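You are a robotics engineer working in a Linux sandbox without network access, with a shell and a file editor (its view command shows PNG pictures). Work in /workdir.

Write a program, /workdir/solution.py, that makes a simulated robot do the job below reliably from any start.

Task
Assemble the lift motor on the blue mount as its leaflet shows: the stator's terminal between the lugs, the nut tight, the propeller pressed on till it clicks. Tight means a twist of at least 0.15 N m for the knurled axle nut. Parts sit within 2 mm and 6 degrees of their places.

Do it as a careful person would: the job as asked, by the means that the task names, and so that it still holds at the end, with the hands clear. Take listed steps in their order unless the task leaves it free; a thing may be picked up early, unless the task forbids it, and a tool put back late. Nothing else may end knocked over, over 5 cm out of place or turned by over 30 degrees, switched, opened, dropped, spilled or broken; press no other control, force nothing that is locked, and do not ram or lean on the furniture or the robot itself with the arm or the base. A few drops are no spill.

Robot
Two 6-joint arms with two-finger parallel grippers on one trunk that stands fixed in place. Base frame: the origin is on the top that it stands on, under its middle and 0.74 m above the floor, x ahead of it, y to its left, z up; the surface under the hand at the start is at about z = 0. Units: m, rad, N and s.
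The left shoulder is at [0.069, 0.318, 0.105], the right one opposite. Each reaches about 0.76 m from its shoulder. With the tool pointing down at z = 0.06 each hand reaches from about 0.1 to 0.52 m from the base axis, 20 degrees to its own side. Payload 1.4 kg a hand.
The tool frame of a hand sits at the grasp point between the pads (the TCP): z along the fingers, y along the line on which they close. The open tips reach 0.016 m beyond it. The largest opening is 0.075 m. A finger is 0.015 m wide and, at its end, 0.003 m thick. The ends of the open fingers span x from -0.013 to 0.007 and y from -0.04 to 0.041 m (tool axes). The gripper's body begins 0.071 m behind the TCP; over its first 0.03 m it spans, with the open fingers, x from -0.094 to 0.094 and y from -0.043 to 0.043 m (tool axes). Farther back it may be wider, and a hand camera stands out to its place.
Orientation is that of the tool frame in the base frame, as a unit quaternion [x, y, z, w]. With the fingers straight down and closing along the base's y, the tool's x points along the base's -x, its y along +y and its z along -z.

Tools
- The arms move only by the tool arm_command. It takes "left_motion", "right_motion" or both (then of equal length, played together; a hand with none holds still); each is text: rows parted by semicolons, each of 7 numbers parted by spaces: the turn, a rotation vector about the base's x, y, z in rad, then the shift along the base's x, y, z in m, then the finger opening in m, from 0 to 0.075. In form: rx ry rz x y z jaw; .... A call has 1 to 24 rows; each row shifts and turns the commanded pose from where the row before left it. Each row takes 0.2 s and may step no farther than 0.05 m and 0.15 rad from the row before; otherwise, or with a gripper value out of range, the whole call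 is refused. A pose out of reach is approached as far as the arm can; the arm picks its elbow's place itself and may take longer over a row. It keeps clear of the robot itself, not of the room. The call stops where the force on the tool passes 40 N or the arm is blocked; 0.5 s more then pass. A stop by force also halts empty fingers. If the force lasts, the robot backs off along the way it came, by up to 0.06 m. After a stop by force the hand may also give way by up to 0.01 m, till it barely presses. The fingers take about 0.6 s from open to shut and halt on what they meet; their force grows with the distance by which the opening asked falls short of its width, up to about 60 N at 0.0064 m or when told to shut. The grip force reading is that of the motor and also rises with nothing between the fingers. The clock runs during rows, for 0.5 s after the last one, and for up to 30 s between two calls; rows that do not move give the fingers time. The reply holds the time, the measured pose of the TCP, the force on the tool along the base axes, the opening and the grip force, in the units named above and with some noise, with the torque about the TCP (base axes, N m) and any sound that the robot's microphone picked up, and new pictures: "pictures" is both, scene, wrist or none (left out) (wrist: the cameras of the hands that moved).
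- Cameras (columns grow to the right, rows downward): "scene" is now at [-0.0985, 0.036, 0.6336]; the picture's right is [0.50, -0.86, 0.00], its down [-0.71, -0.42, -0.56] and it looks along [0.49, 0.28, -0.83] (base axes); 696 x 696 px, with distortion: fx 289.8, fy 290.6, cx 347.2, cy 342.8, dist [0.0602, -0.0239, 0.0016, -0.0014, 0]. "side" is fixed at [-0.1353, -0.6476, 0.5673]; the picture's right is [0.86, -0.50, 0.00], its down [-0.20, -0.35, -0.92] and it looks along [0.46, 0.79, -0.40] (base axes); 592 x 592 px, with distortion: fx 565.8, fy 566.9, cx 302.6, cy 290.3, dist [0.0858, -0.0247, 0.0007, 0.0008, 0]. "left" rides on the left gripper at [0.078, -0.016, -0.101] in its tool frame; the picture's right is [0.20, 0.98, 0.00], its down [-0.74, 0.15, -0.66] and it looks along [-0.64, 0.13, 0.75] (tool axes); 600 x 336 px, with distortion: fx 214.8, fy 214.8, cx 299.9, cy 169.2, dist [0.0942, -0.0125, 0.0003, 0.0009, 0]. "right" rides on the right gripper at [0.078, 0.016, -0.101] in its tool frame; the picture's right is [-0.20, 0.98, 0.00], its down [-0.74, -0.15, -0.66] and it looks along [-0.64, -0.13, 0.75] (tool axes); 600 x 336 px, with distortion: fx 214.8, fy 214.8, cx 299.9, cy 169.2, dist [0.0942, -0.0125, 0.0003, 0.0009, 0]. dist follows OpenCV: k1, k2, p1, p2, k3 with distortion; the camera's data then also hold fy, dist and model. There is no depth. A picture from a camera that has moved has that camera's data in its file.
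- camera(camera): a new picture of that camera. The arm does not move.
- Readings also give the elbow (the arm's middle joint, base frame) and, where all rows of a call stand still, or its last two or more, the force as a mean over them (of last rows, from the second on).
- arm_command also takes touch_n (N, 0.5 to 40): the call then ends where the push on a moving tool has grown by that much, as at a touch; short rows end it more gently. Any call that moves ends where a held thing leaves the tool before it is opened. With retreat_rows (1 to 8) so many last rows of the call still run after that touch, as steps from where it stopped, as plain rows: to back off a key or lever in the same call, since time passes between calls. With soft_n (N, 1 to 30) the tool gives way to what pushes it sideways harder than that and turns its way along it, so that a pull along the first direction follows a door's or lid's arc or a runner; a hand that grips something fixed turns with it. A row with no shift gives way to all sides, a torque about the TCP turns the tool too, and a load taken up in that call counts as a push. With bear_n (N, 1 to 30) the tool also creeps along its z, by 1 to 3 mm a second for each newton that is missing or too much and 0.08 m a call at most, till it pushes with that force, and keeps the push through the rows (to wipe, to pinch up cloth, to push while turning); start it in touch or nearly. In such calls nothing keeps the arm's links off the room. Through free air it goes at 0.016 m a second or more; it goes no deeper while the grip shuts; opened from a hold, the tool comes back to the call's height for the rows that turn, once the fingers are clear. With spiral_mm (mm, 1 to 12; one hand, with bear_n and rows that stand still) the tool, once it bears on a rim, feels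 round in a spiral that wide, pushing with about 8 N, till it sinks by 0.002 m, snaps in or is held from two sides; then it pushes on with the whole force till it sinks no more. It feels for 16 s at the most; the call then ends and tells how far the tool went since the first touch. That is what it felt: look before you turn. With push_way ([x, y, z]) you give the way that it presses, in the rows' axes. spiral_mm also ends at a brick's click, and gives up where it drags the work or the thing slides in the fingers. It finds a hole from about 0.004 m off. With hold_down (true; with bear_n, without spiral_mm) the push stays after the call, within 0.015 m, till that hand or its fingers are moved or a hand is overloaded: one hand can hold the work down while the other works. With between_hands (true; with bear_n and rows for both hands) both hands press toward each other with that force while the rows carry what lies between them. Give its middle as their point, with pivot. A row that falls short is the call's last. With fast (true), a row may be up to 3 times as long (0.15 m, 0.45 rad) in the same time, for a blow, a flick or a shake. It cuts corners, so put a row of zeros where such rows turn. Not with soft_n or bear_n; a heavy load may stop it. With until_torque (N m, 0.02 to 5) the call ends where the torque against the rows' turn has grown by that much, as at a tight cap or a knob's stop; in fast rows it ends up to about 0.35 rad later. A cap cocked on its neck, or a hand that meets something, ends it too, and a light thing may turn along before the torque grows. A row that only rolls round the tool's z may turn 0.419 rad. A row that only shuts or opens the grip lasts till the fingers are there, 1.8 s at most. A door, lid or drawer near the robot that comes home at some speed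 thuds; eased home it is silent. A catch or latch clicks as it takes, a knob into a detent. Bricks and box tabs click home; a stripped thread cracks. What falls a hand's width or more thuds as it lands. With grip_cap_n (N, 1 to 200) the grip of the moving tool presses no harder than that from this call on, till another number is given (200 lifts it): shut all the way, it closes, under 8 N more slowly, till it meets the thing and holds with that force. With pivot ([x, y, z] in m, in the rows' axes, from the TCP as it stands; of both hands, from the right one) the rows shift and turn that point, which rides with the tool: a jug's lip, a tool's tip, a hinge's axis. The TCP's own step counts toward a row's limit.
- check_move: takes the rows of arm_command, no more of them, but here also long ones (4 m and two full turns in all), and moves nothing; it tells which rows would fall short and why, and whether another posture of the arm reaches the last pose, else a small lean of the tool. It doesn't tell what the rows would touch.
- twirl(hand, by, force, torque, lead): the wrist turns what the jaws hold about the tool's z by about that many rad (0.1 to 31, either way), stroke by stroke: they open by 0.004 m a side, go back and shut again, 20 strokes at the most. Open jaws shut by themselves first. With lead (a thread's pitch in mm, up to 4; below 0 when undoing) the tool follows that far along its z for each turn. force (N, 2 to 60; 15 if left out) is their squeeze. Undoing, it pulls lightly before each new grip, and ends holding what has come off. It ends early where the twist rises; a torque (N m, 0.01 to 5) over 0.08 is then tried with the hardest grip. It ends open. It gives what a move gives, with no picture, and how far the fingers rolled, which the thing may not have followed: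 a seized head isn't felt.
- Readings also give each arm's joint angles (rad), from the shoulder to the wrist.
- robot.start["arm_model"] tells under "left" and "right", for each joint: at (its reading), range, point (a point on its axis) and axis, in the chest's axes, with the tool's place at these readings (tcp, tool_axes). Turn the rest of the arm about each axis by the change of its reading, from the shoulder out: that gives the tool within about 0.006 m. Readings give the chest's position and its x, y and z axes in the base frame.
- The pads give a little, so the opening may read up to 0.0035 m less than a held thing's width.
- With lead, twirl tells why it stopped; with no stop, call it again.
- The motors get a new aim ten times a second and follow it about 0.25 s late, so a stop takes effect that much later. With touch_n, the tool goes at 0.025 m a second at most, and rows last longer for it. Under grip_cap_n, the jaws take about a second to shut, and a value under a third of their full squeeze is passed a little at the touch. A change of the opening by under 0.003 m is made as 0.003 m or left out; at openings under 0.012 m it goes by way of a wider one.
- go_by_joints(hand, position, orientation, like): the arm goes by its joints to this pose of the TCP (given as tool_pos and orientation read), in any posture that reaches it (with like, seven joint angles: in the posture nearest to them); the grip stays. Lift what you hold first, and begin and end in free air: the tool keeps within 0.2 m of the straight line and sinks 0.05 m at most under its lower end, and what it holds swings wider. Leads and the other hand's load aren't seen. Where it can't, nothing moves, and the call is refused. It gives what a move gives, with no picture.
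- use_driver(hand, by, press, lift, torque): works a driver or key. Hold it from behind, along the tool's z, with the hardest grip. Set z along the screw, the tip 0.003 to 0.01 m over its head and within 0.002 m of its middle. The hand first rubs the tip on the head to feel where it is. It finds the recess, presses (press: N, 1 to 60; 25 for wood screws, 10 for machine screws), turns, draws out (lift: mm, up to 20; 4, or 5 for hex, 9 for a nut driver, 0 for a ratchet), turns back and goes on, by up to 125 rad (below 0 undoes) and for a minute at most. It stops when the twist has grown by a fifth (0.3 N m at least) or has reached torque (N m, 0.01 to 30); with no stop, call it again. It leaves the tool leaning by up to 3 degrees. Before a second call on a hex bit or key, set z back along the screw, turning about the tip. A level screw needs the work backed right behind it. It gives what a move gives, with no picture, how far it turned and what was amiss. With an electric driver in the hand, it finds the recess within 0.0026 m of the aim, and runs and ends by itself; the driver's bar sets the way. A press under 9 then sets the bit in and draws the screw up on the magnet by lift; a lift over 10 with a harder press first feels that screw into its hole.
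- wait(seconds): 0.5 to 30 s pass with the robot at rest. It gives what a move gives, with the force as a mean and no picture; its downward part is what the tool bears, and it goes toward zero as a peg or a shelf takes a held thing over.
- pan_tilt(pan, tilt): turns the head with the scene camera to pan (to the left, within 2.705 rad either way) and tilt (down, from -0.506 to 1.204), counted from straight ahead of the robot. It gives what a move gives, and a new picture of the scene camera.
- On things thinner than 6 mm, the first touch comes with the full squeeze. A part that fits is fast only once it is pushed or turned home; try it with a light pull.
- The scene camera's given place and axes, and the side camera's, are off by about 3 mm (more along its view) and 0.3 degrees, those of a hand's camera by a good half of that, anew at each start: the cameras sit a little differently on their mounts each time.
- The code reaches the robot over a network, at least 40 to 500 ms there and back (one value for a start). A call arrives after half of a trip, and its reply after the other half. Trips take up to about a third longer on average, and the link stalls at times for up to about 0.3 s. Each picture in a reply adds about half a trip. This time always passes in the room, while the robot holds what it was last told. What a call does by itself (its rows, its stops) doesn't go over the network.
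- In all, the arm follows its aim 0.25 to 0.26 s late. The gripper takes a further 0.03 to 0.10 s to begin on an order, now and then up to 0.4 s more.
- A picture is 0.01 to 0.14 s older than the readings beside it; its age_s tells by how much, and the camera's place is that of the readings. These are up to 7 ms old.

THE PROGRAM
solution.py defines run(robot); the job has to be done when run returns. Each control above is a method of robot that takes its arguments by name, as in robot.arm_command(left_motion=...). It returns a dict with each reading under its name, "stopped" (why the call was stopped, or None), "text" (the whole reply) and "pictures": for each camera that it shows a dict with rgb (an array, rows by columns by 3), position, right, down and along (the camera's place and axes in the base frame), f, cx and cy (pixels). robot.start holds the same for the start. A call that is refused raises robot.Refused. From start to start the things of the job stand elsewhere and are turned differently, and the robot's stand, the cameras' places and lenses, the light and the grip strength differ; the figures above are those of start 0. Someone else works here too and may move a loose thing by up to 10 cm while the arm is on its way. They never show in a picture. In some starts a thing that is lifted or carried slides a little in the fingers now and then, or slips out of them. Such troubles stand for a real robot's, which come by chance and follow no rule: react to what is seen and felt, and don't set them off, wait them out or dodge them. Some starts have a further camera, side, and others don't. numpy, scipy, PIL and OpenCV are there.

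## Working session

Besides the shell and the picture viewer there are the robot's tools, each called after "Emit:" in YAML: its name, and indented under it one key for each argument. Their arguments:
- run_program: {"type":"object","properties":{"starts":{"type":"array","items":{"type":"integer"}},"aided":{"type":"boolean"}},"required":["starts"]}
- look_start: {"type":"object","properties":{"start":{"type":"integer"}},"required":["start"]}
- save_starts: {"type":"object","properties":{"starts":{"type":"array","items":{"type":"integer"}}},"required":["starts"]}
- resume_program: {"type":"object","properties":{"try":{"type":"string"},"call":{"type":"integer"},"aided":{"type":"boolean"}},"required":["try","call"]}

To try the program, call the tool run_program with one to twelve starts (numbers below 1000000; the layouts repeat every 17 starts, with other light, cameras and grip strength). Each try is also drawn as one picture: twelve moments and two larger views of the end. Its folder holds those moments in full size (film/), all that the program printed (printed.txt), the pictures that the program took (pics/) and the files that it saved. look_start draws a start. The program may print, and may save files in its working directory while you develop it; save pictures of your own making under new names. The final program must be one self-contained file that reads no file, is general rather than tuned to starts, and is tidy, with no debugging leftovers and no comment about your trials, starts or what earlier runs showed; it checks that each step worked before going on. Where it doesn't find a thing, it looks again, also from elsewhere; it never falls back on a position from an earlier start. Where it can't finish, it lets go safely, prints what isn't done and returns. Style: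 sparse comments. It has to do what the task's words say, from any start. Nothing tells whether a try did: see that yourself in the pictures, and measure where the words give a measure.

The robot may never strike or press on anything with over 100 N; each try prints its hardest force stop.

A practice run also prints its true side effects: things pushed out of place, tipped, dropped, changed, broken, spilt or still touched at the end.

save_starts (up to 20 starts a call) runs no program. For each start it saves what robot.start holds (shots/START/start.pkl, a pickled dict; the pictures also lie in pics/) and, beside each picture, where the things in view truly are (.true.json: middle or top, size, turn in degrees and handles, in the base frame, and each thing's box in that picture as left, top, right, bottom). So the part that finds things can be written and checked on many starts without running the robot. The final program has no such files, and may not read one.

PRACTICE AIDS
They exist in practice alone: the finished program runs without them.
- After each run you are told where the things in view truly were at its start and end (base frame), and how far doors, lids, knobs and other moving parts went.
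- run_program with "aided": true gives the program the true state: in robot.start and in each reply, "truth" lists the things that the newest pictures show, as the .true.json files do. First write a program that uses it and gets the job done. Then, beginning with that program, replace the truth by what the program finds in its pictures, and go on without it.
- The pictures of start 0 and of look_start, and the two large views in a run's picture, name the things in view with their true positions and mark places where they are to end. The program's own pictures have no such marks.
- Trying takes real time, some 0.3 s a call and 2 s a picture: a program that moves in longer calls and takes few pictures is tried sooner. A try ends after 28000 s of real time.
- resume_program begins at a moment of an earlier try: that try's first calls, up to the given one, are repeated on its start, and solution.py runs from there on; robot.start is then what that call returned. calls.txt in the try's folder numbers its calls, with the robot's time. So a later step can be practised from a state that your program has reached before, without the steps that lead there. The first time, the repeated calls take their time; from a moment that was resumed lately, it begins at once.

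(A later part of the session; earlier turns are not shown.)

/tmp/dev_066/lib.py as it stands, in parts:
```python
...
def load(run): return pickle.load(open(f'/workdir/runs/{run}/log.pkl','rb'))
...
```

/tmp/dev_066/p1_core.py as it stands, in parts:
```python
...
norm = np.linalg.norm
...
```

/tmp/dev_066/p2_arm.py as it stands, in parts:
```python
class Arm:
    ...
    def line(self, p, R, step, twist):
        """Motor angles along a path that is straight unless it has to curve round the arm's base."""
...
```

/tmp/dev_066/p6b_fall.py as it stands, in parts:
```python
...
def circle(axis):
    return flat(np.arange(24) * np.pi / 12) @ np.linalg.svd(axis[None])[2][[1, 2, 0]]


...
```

```bash
cd /workdir; sed -n 1,140p solution.py
```

```text
"""Assemble the lift motor: bearing, spacer, bearing, stator, bell, nut, propeller."""
import functools
import itertools
import re
from contextlib import suppress

import cv2
import numpy as np
from scipy.ndimage import map_coordinates, uniform_filter1d
from scipy.optimize import least_squares
from scipy.spatial.transform import Rotation

UP = np.array([0.0, 0.0, 1.0])
DOWN = np.diag([-1.0, 1.0, -1.0])
OPEN = 0.075
norm = np.linalg.norm
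# A finger's corners in tool axes, with y counted outward from its pad.
FINGER = np.array([(x, y, z) for z, back, thick in ((0.0165, -0.004, 0.003), (-0.015, -0.022, 0.010),
                                                    (-0.04, -0.05, 0.021), (-0.054, -0.092, 0.027),
                                                    (-0.075, -0.092, 0.027))
                   for x in (0.0075, back) for y in (0, thick)])
# The underside of the gripper's body, and the camera.
HAND = np.array([(x, y, -0.071) for x in np.linspace(-0.094, 0.02, 5) for y in (-0.043, 0, 0.043)]
                + [(x, y, z) for x, z in ((0.06, -0.09), (0.094, -0.085), (0.11, -0.105)) for y in (-0.035, 0, 0.035)])


class Mishap(Exception):
    """Something went wrong that is worth another try."""


class Trouble(Exception):
    """The job can't go on."""


def rot(vector):
    return cv2.Rodrigues(np.asarray(vector, float))[0]


def rotvec(matrix):
    return Rotation.from_matrix(matrix).as_rotvec()


def wrap(angle, period=2 * np.pi):
    return (angle + period / 2) % period - period / 2


def flat(angle):
    return np.stack([np.cos(angle), np.sin(angle), 0 * angle], -1)


def bearing_of(vector):
    return np.arctan2(vector[1], vector[0])


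def attitude(heading, pitch):
    """Tool axes: the camera faces `heading` and the fingers lean that way by `pitch`."""
    return rot(heading * UP) @ rot([0, -pitch, 0]) @ DOWN


def heading_of(R):
    return bearing_of(np.cross(R[:, 1], UP))


def tilted(axis):
    """The least turn that takes the vertical to this axis."""
    return rot(np.cross(UP, axis) / np.sinc(np.arccos(min(axis[2], 1.0)) / np.pi))


def fingers(gap):
    return [(FINGER + [0, gap / 2, 0]) * [1, side, 1] for side in (1, -1)]


def hand_points(gap):
    return np.concatenate([HAND] + [np.linspace(finger[:-4], finger[4:], 4).reshape(-1, 3) for finger in fingers(gap)])


def sample(image, uv):
    if image.ndim == 3:
        return np.stack([sample(layer, uv) for layer in np.moveaxis(image, 2, 0)], -1)
    return map_coordinates(image, [uv[..., 1], uv[..., 0]], order=1, mode="nearest")


def blur(image, sigma):
    return cv2.GaussianBlur(image, (0, 0), sigma)


class Chain:
    """Kinematics of one arm."""

    def __init__(self, start, side):
        model = start["arm_model"][side]
        self.used = [i for i, axis in enumerate(model["axis"]) if norm(axis) > 0.5]
        chest = np.array(start["chest position"])
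        self.at = np.array(model["at"])[self.used]
        self.limits = np.array(model["range"])[self.used]
        self.points = np.array(model["point"])[self.used] + chest
        axes = np.array(model["axis"])[self.used]
        self.axes = axes / norm(axes, axis=1)[:, None]
        self.tcp = np.array(model["tcp"]) + chest
        self.tool = Rotation.from_matrix(np.array(model["tool_axes"]).T).as_matrix()

    def links(self, q):
        R, t, axes, points = np.eye(3), np.zeros(3), [], []
        for axis, point, angle in zip(self.axes, self.points, q - self.at):
            axes.append(R @ axis)
            points.append(R @ point + t)
            R = R @ rot(axis * angle)
            t = points[-1] - R @ point
        return R @ self.tcp + t, R @ self.tool, np.array(axes), np.array(points)

    def pose(self, q):
        return self.links(q)[:2]

    def jacobian(self, q, point=None):
        p, _, axes, points = self.links(q)
        return np.vstack([np.cross(axes, (p if point is None else point) - points).T, axes.T])

    def solve(self, p, R, q):
        for _ in range(30):
            here, turned, axes, points = self.links(q)
            miss = np.r_[p - here, rotvec(R @ turned.T)]
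            if np.abs(miss).max() < 3e-5:
                return q
            J = np.vstack([np.cross(axes, here - points).T, axes.T])
            step = np.linalg.solve(J.T @ J + 1e-5 * np.eye(6), J.T @ miss)
            q = q + step * min(1.0, 0.5 / np.abs(step).max())
        return None

    def loads(self, q):
        """Rough gravity torque on each joint, in N m."""
        p, _, axes, points = self.links(q)
        masses = [(2, 1.4, (points[1] + points[2]) / 2), (3, 1.0, (points[2] + 2 * points[3]) / 3),
                  (5, 0.9, (points[5] + p) / 2 + (points[5] - p) * 0.4)]
        torque = np.zeros(6)
        for n, mass, centre in masses:
            torque[:n] += (np.cross(centre - points[:n], -9.81 * mass * UP) * axes[:n]).sum(1)
        return torque


class View:
```

```bash
cd /workdir; python /tmp/k21.py $(for i in $(seq 271 282); do echo 067_start$i; done); cp pics/a.png pics/leaflet_067.png; python -c "
import cv2; print(cv2.imread('/workdir/pics/leaflet_067.png').shape, cv2.imread('/workdir/runs/067_start280/film/00_0s.png').shape)"
```

```text
(1440, 1680, 3) (400, 640, 3)
```

View /workdir/pics/leaflet_067.png

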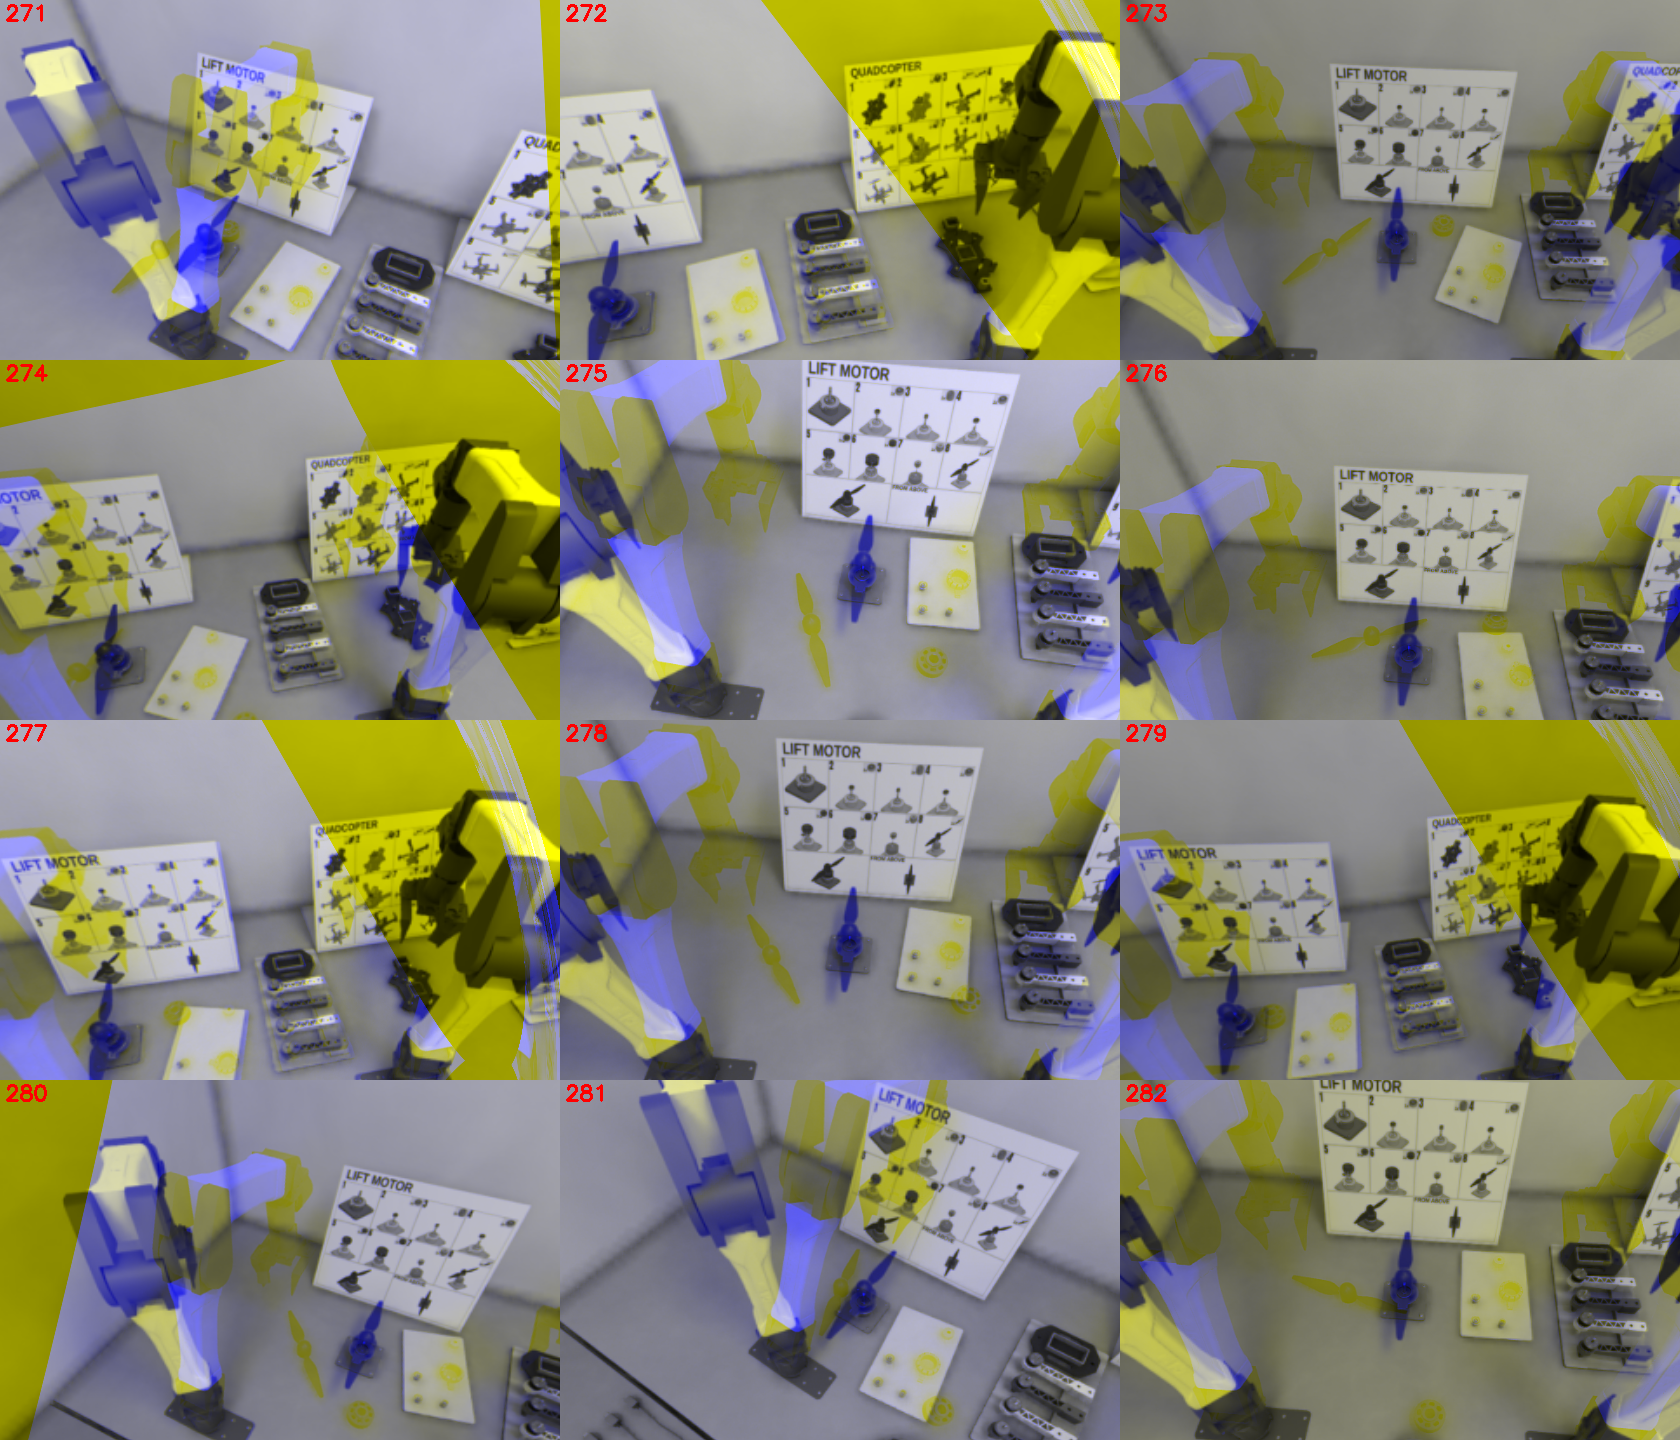

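View /workdir/runs/067_start280/film.png

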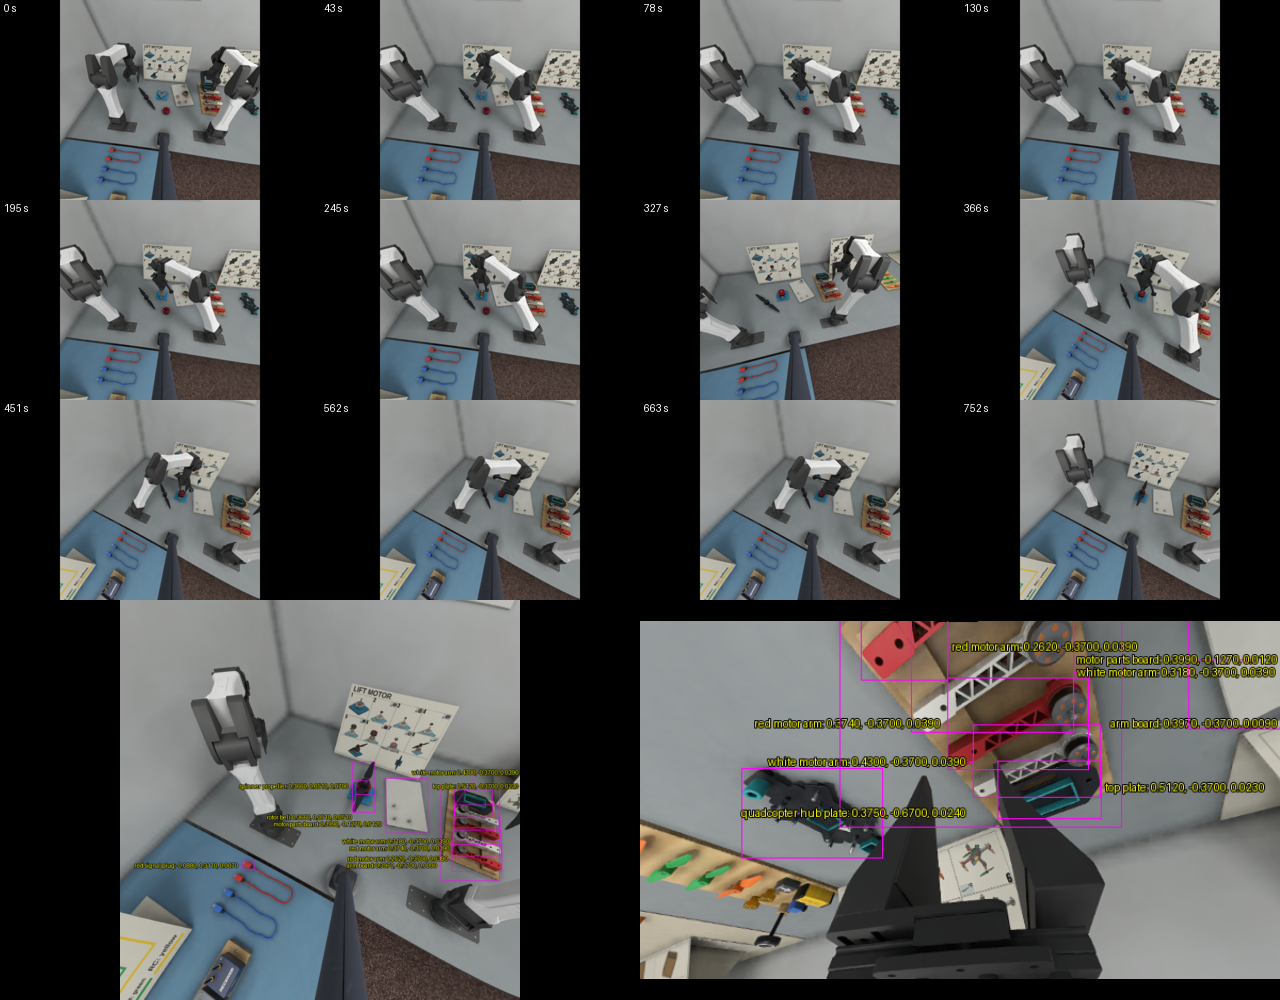

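```bash
cd /workdir; ls runs/067_start280/pics | head -8; cat runs/067_start280/pics/$(ls runs/067_start280/pics | grep right.json | sed -n 20p); grep -n "raise Mishap\|except Mishap\|suppress(Mishap" solution.py; grep -n "^class \|    def " solution.py | sed -n 60,170p
```

```text
000_left.json
000_left.png
000_right.json
000_right.png
000_scene.json
000_scene.png
000_side.json
000_side.png
{"position": [0.2917, -0.011, 0.1516], "right": [-0.6214, 0.7831, 0.0251], "down": [0.4795, 0.3547, 0.8027], "along": [0.6197, 0.5108, -0.5959], "f": 214.8, "cx": 299.9, "cy": 169.2, "fy": 214.8, "dist": [0.0942, -0.0125, 0.0003, 0.0009, 0], "model": "radial", "age_s": 0.029}275:        raise Mishap(f"the {self.side} arm can't reach {p.round(3)}")
1237:            raise Mishap("it slipped out of the fingers")
1244:            raise Mishap(f"something held up the {arm.side} arm")
1373:            raise Mishap(f"the {arm.side} hand's camera doesn't make out the mount")
1379:            raise Mishap("the mount isn't in sight")
1484:        raise Mishap("it isn't in sight")
1512:                raise Mishap("it isn't on the axle")
1521:            raise Mishap("it isn't where it was")
1566:        raise Mishap("the fingers don't get round it")
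1593:            raise Mishap("neither hand reaches it")
1600:            raise Mishap("the fingers didn't close on it")
1668:        raise Mishap("it doesn't come to rest over the axle")
1717:            raise Mishap("it doesn't go onto the axle")
1736:        raise Mishap("it doesn't click")
1749:        raise Mishap("the fingers don't open")
1775:            raise Mishap("it lies out of reach")
1790:            raise Mishap("the fingers didn't close on it")
1798:            raise Mishap("it slipped out of the fingers")
1829:        raise Mishap("it doesn't stay upright")
1850:                raise Mishap("the fingers didn't close on it")
1860:        raise Mishap("it doesn't come tight")
1873:            with suppress(Mishap):
1879:            raise Mishap("the mount isn't in sight")
1902:        raise Mishap("it doesn't sit in its place")
1906:        with suppress(Mishap):
1916:        with suppress(Mishap):
1920:            with suppress(Mishap):
1941:        with suppress(Mishap, self.robot.Refused):
1945:            with suppress(Mishap, self.robot.Refused):
610:    def edges(self, eye, top, axis):
619:    def align(self, view, top, axis, reach):
630:    def direction(self, view, top, axis, guess):
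633:    def fit(self, view, guess, spread, tilt, reach):
649:            def residuals(x):
659:    def locate(self, view, guess, rise, reach):
664:class Nut(Shape):
665:    def fit(self, view, guess, spread, tilt, reach):
671:    def locate(self, view, guess, rise, reach):
678:class Stator(Shape):
681:    def terminal(self, view, top, axis):
696:    def direction(self, view, top, axis, guess):
709:class Propeller(Shape):
715:    def edges(self, eye, top, axis):
727:    def direction(self, view, top, axis, guess):
784:    def spread(image, kernel):
1012:class Step:
1020:    def __init__(self, shape, score, share, likeness, depth, entry, release, seat):
1026:    def grasp(self, place, R):
1057:class Planner:
1060:    def __init__(self, arm, mount, done, obstacles, chance):
1069:    def cost(self, p, R, gap, rise):
1092:    def vantage(self, point, height, rolls):
1104:    def hidden(self, point, p, R):
1110:    def transfer(self, step, found, closeup):
1115:        def take(heading, pitch):
1123:        def put(heading, pitch):
1140:    def free_spots(self, room):
1151:    def overturn(self, step, middle, axis, way, room):
1159:        def option(point, heading, pitch):
1164:        def crowding(points, margin):
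1168:        def leaning(angle):
1199:class Job:
1202:    def __init__(self, robot):
1215:    def step(self):
1219:    def stack_top(self):
1223:    def unsure(self):
1228:    def clicked(self):
1233:    def check_hold(self):
1239:    def move(self, arm, p, R, **options):
1246:    def foot(self):
1250:    def cruising_height(self, arm):
1255:    def rise(self, arm):
1260:    def travel(self, arm, p, R):
1269:    def park(self, arm, angle=None):
1279:    def clear_away(self):
1283:    def use(self, arm):
1289:    def planner(self, arm, target):
1299:    def hide_stack(self, view):
1305:    def scene(self):
1324:    def overviews(self):
1341:    def find_mount(self):
1353:    def calibrate(self, arm):
1375:    def sight(self):
1382:    def by_reach(self, point):
1388:    def hover(self, guess, rolls):
1399:    def rolled(self, view):
1406:    def inspect(self, guess):
1431:    def triangulate(self, view, found):
1444:    def changes(self):
1447:    def guesses(self, untried):
1466:    def find(self):
1467:        def untried(place):
1486:    def over_axle(self, place):
1489:    def on_axle(self, view, guess):
1503:    def measure(self, guess, reach):
1524:    def regard(self, view):
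1544:    def settle(self, found, R, lift, slack, reach=8):
1568:    def straddle(self, guess, R):
1579:    def grips(self):
1582:    def take(self, found):
1610:    def lift(self):
1627:    def upright(self):
1633:    def misturn(self, way):
1636:    def gauge(self):
1644:    def foot_point(self):
1648:    def carry(self, foot, **options):
1652:    def aim(self, height, slack, aside=0.0):
1670:    def sink(self, level, depth):
1684:    def enter(self, error):
1700:    def place(self):
1726:    def click(self):
1738:    def release(self):
1751:    def let_go(self):
1757:    def put_back(self):
1769:    def turn_over(self, middle, axis, way):
1804:    def stand_up(self, guess):
1831:    def resists(self):
1840:    def tighten(self, nut):
1862:    def examine(self):
1882:    def fit(self):
1904:    def recover(self):
1914:    def assemble(self):
1939:    def withdraw(self):
```

```bash
cd /workdir; sed -n 1226,1245p solution.py; sed -n 1579,1626p solution.py; sed -n 1698,1768p solution.py; sed -n 1831,1958p solution.py
```

```text
    @property
    def clicked(self):
        return self.step.shape is PROPELLER and any(arm.sounds & {"snap", "click"} for arm in self.arms)

    # Moving

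    def check_hold(self):
        if self.held and self.arm.gap < 2 * self.step.shape.radius - 0.007:
            self.last_seen, self.held = self.held.moved(*self.arm.pose()), None
            self.fallen.add(self.step.shape)
            raise Mishap("it slipped out of the fingers")

    def move(self, arm, p, R, **options):
        smooth = arm.move(p, R, **options)
        self.check_hold()
        if norm(arm.pose()[0] - p) > (0.03 if smooth else 0.012) and options.get("rest", 1):
            arm.missed.append((p, R))
            raise Mishap(f"something held up the {arm.side} arm")

    def grips(self):
        return abs(self.arm.gap - 2 * self.step.shape.radius + 0.0015) < 0.0027

    def take(self, found):
        step, shape = self.step, self.step.shape
        self.last_seen, astray = found, shape in REVERSIBLE and shape in self.fallen and not self.over_axle(found)
        plans = []
        for arm in self.by_reach(found.top):
            cost, *plan = self.planner(arm, found).transfer(step, found, self.closeup if astray else None)
            plans.append((cost + 1.5 * len(plans), arm, *plan))
            if cost < (2.5 if shape in self.fallen else np.inf):
                break
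        cost, arm, R, self.heading = min(plans, key=lambda plan: plan[0])
        if cost == np.inf:
            raise Mishap("neither hand reaches it")
        self.use(arm)
        # Until it has worked, this way of taking it counts as one that failed.
        arm.missed.append((step.grasp(found, R), R))
        found, held = self.straddle(found, R)
        arm.grip(0)
        if not self.grips():
            raise Mishap("the fingers didn't close on it")
        arm.missed.pop()
        held.top[1], self.visited = arm.middle, []
        self.held, self.felt = held, self.over_axle(found)
        if not self.over_axle(found):
            self.taken = found, heading_of(R)
        if shape in (BEARING, SPACER):
            self.pegs.append([*found.top[:2], 0.007, 0.024])
        self.regard(arm.look())

    def lift(self):
        arm, found = self.arm, self.last_seen
        if self.step.shape in (BEARING, SPACER):
            # Pulled straight off its peg, it can take the light board along.
            arm.twist_off(0.012)
        p, R = arm.pose()
        if self.step.shape is PROPELLER and not self.over_axle(found):
            # A blade may lie under the mount's flange.
            offset = (found.top - self.mount.centre) * [1, 1, 0]
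            away = offset - found.way * np.clip(offset @ found.way, -0.14, 0.14)
            if norm(away) < 0.06:
                p = p + UP * 0.006
                self.move(arm, p, R, step=0.004)
                p = p + away * (0.068 / norm(away) - 1)
                self.move(arm, p, R, step=0.01)
        self.move(arm, p + UP * 0.02, R, step=0.007, rest=0)

        return False

    def place(self):
        step, arm = self.step, self.arm
        R, clear = self.upright(), self.stack_top + 0.016
        self.travel(arm, self.mount.centre + UP * clear - R @ self.foot(), R)
        error = self.gauge()[1]
        for count in range(5):
            if self.unsure:
                self.enter(self.aim(step.entry + 0.013, 0.0015, aside=0.0055))
            elif not count and step.entry < self.stack_top:
                error = self.aim(clear, 0.003)
            if not count:
                self.carry(UP * (step.entry + 0.0075) - error, step=0.008)
            error = self.aim(step.entry + 0.007, 0.0007)
            if not self.unsure and self.enter(error):
                break
        else:
            self.felt = False
            raise Mishap("it doesn't go onto the axle")
        for extra in (0, 0.005, 0.01):
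            if self.foot_point()[2] + error[2] < step.release + 0.002:
                break
            self.carry(UP * (step.release - extra) - error, step=0.006, free=False)
        if step.shape is PROPELLER:
            self.click()
        self.let_go()

    def click(self):
        arm = self.arm
        for force in (14, 20, 26, 32, 32):
            arm.press(self.foot_point(), force)
            if force > 20 and not self.clicked:
                # The click can also come as the push eases.
                arm.relax()
            self.check_hold()
            if self.clicked:
                return
        raise Mishap("it doesn't click")

    def release(self):
        arm, opening = self.arm, 2 * self.step.shape.radius + 0.014
        arm.relax()
        for _ in range(3):
            arm.grip(opening)
            if arm.gap > opening - 0.005:
                return
            # The fingers press on something round them: ease off, or it would hold the hand, and open higher up.
            arm.grip(arm.gap - 0.003)
            p, R = arm.pose()
            arm.move(p + UP * 0.01, R, rest=2, free=False)
        raise Mishap("the fingers don't open")

    def let_go(self):
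        self.last_seen, self.held = self.held.moved(*self.arm.pose()), None
        self.release()
        p, R = self.arm.pose()
        self.move(self.arm, np.r_[p[:2], max(self.stack_top, self.last_seen.top[2]) + 0.04], R, step=0.012)

    def put_back(self):
        """Set the held part down where it was taken, or beside its peg."""
        taken, self.heading = self.taken
        foot = taken.top - UP * self.step.shape.height
        if self.step.shape in (BEARING, SPACER):
            foot += flat(bearing_of(self.mount.centre - foot)) * 0.025
        R = attitude(self.heading, 0)
        R = tilted(R @ self.held.axis).T @ R
        self.travel(self.arm, foot + UP * 0.008 - R @ self.foot(), R)
        self.sink(foot[2], 0.02)
        self.let_go()

    def resists(self):
        """Whether the held nut stands a steady twist. The arm's own friction can end a stroke too."""
        for _ in range(3):
            p, R = self.arm.pose()
            self.arm.move(p, rot(-0.08 * UP) @ R, twist=0.025, rest=3, free=False)
            if self.arm.reading("moment")[2] < 0.24:
                return False
        return True

    def tighten(self, nut):
        """Screw the nut down stroke by stroke."""
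        step, arm, swing = self.step, self.by_reach(nut.top)[0], 1.1
        self.use(arm)
        R = attitude(arm.outward(nut.top) + swing, 0)
        nut = self.straddle(nut, R)[0]
        for _ in range(36):
            low = nut.top[2] < step.top + 0.003
            arm.grip(0)
            if not self.grips():
                raise Mishap("the fingers didn't close on it")
            p, turned = arm.pose()
            easy = arm.move(p - UP * 0.0005, rot(-2 * swing * UP) @ turned, twist=0.04 if low else 0.13, free=False,
                            until_torque=0.22)
            tight = low and not easy and self.resists()
            self.release()
            if tight:
                return self.rise(arm)
            self.move(arm, p, R, rest=2)
            nut = self.settle(nut, R, 0, 0.003)[0]
        raise Mishap("it doesn't come tight")

    def examine(self):
        """The part on the axle, or None if it isn't there."""
        step, seen = self.step, self.last_seen
        if not seen or norm((seen.top - self.mount.centre)[:2]) > 0.012:
            return None
        arm, found, sighted = self.arm, None, False
        above = self.mount.centre + UP * max(self.cruising_height(arm), step.top + 0.04)
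        for count, roll in enumerate((0, 0, 0.8, -0.8)):
            if count or norm((arm.pose()[0] - above)[:2]) > 0.02:
                heading = arm.outward(above) + roll
                self.travel(arm, above - flat(arm.outward(above)) * 0.01 * count, attitude(heading, 0.1))
            with suppress(Mishap):
                found, sighted = self.on_axle(self.sight(), Place(UP * step.top, UP, seen.way)) or found, True
            # The spacer's plain outline can seem too high from one side.
            if found and (step.shape is not SPACER or found.top[2] < step.top + 0.003):
                break
        if not sighted:
            raise Mishap("the mount isn't in sight")
        return found

    def fit(self):
        """Work on the present step, from wherever it was left, until the part is seen in its place."""
        step = self.step
        if self.held and self.tries % 3 == 2:
            self.put_back()
        for _ in range(3):
            if not self.held:
                found = self.examine()
                if found and step.shape is NUT and found.top[2] < step.release + NUT.height + 0.002:
                    return self.tighten(found)
                if found and (self.clicked if step.shape is PROPELLER else found.top[2] < step.top + 0.003):
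                    if found.way is None or abs(self.misturn(found.way)) < 0.08:
                        return
                self.take(found or self.find())
                if self.clicked:
                    self.carry(self.foot_point() - self.mount.centre, free=False)
                    self.let_go()
                    continue
                self.lift()
            self.place()
        raise Mishap("it doesn't sit in its place")

    def recover(self):
        self.arm.relax()
        with suppress(Mishap):
            self.check_hold()
        if self.held and self.clicked:
            self.let_go()
        if not self.held and self.arm.gap < self.step.opening - 0.004:
            self.arm.grip(self.step.opening)
        self.rise(self.arm)

    def assemble(self):
        self.find_mount()
        with suppress(Mishap):
            self.clear_away()
        self.scene()
        for arm in self.by_reach(self.mount.centre):
            with suppress(Mishap):
                self.use(arm)
        for step in STEPS:
            self.last_seen, self.left.sounds, self.right.sounds = None, set(), set()
            self.before.setdefault(step.shape, self.bench)
            for self.tries in range(12):
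                try:
                    if self.tries > 1:
                        self.fallen.add(step.shape)
                    if self.tries:
                        self.recover()
                    self.fit()
                    break
                except (Mishap, np.linalg.LinAlgError, self.robot.Refused) as mishap:
                    reason = mishap
            else:
                raise Trouble(f"{step.shape.name}: {reason}")
            self.done.append(step)

    def withdraw(self):
        """Leave the hands empty and clear of the work."""
        with suppress(Mishap, self.robot.Refused):
            if self.held:
                self.put_back()
        for arm in self.arms:
            with suppress(Mishap, self.robot.Refused):
                if self.held and arm is self.arm:
                    self.let_go()
                self.park(arm)


def run(robot):
    job = Job(robot)
    try:
        job.assemble()
        print("The lift motor is assembled.")
    except Exception as trouble:
        print(f"Not done: {', '.join(step.shape.name for step in STEPS[len(job.done):])} ({trouble}).")
    job.withdraw()
```

```bash
cd /workdir; cat > /tmp/k30.py <<'E'
import sys,glob,json,numpy as np,cv2,os
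W,H=1600,130
rows=[]
for run in sys.argv[1:]:
    d='/workdir/runs/'+run
    J=[j for j in sorted(glob.glob(d+'/pics/*.json')) if j.endswith(('left.json','right.json'))][2:]
    P=[];S=[]
    for j in J:
        c=json.load(open(j)); side='left' if 'left' in j else 'right'; s=1 if side=='left' else -1
        Rc=np.array([c['right'],c['down'],c['along']]).T
        Rt=np.array([[.2*s,.98,0],[-.74,.15*s,-.66],[-.64,.13*s,.75]]).T
        R=Rc@np.linalg.inv(Rt); P.append(np.array(c['position'])-R@np.array([.078,-.016*s,-.101])); S.append(s)
    P=np.array(P); near=np.median(P[-12:,:2],0)
    # mount = densest xy
    D=np.linalg.norm(P[:,None,:2]-P[None,:,:2],axis=2); m=P[(D<.012).sum(1).argmax(),:2]
    r=np.linalg.norm(P[:,:2]-m,axis=1)
    im=np.full((H,W,3),255,np.uint8)
    for i,(p,s,rr) in enumerate(zip(P,S,r)):
        x=10+i*9
        cv2.line(im,(x,H-2),(x,int(H-2-rr*450)),(200,200,200) if s>0 else (170,220,170),5)
        cv2.circle(im,(x,int(H-2-p[2]*700)),3,(0,0,255) if rr>.04 else (255,0,0),-1)
        if i%10==0: cv2.putText(im,os.path.basename(J[i])[:3],(x-10,10),0,.35,(0,0,0),1)
    cv2.putText(im,run[-3:],(W-60,30),0,.7,(0,0,0),2); rows.append(im)
cv2.imwrite('/workdir/pics/visits_067.png',np.vstack(rows))
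E
python /tmp/k30.py $(for i in $(seq 271 282); do echo 067_start$i; done)
```

```text
(no output)
```

View /workdir/pics/visits_067.png

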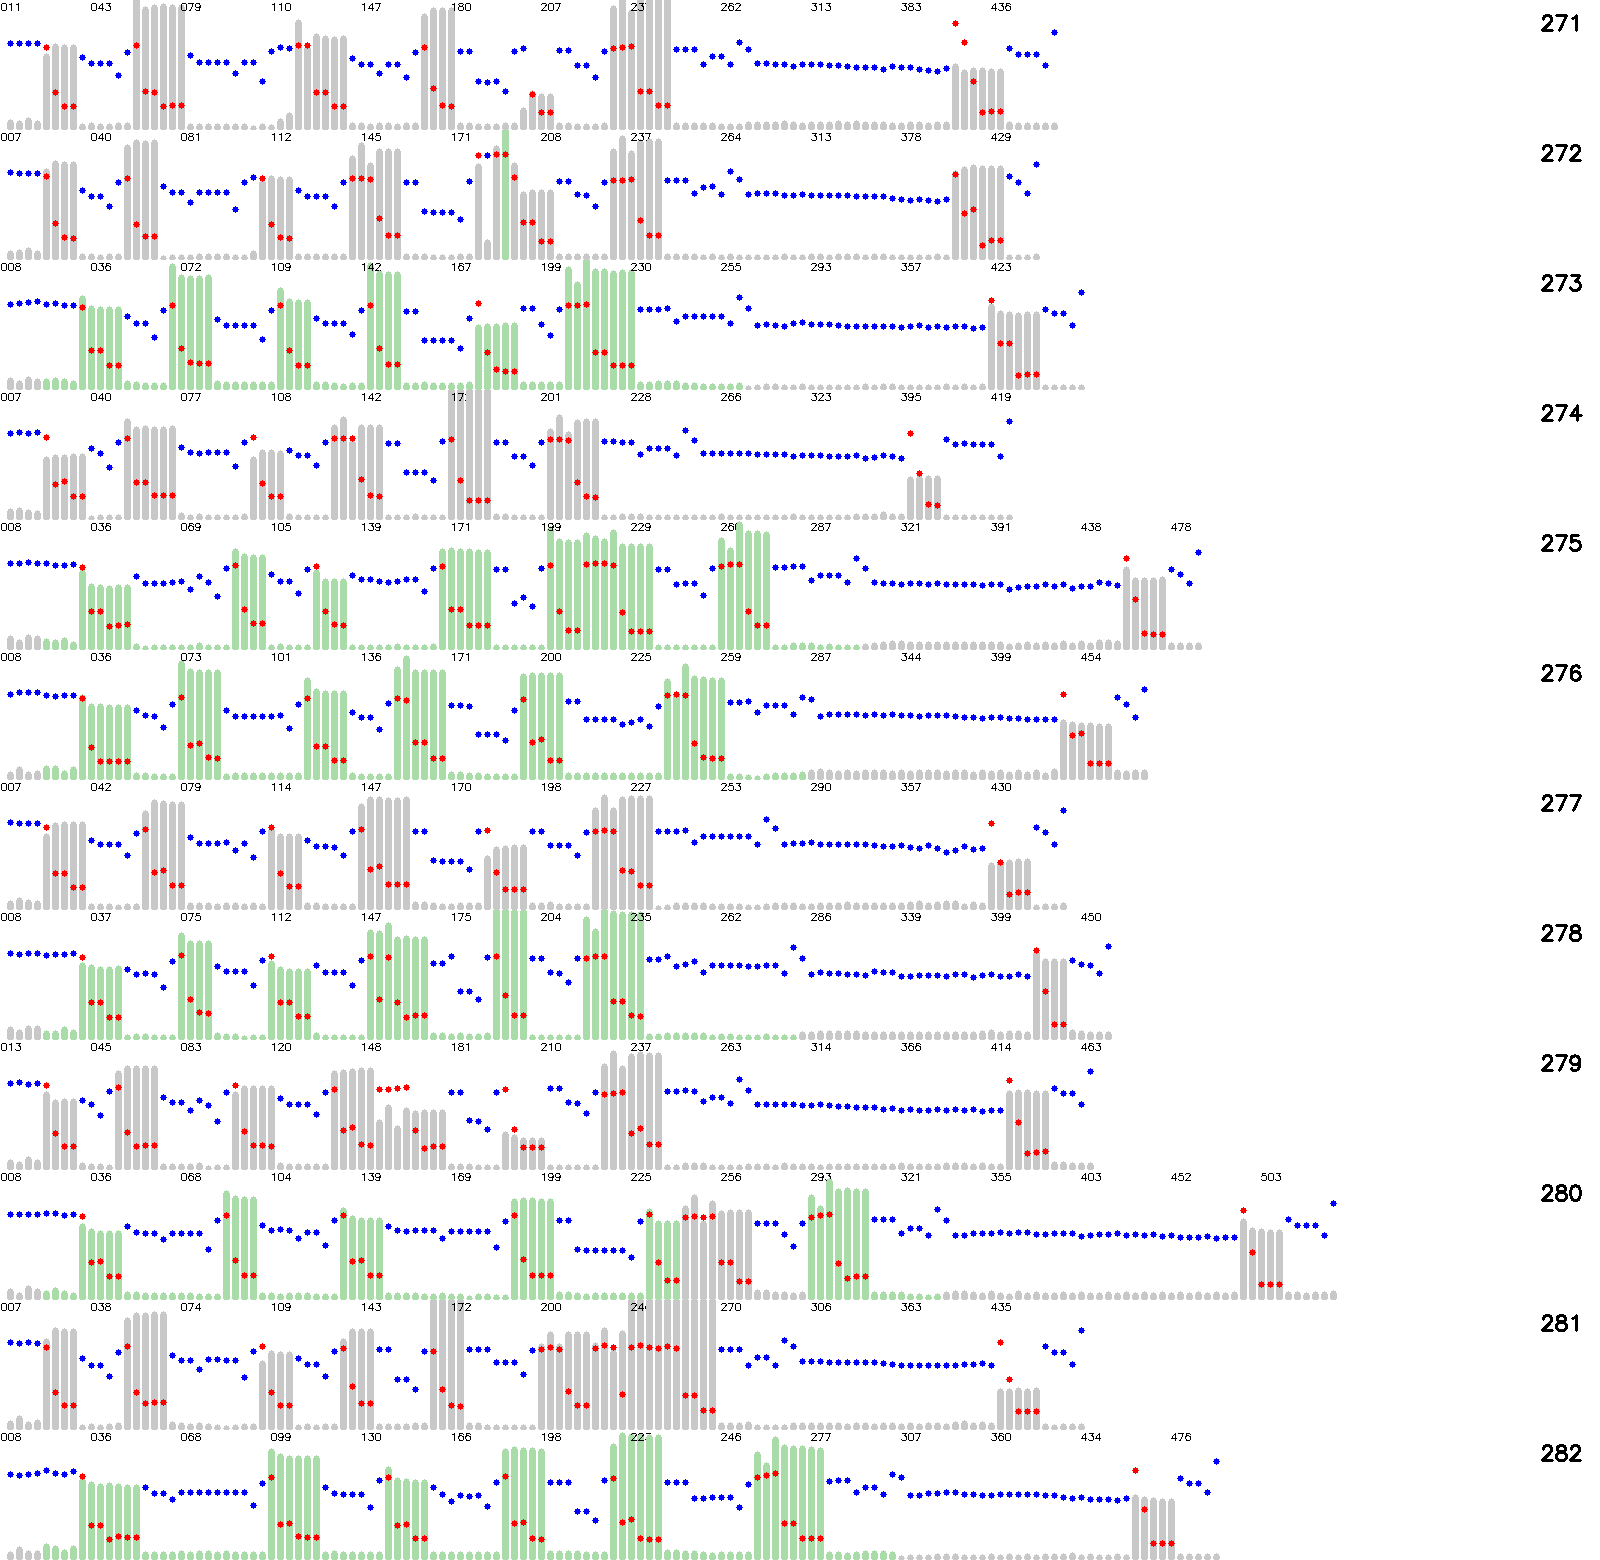

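```bash
cd /workdir; cat > /tmp/k31.py <<'E'
import sys,glob,numpy as np,cv2,os
rows=[]
for spec in sys.argv[2:]:
    run,ids=spec.split(':'); a,b=map(int,ids.split('-'))
    F=[f for f in sorted(glob.glob(f'/workdir/runs/067_start{run}/pics/*.png')) if a<=int(os.path.basename(f)[:3])<=b and 'side' not in f]
    T=[]
    for f in F:
        im=cv2.imread(f)
        if 'scene' in f: im=im[140:140+390,:]
        im=cv2.resize(im,(300,168),interpolation=cv2.INTER_AREA); cv2.putText(im,run+' '+os.path.basename(f)[:5],(3,14),0,.5,(0,255,255),1); T.append(im)
    while len(T)%6: T.append(T[0]*0)
    rows+=[np.hstack(T[i:i+6]) for i in range(0,len(T),6)]
cv2.imwrite('/workdir/pics/'+sys.argv[1],np.vstack(rows))
E
python /tmp/k31.py slips_a.png 275:199-228 279:137-165 280:225-262; python /tmp/k31.py slips_b.png 281:200-268 278:146-162 272:171-202
```

```text
(no output)
```

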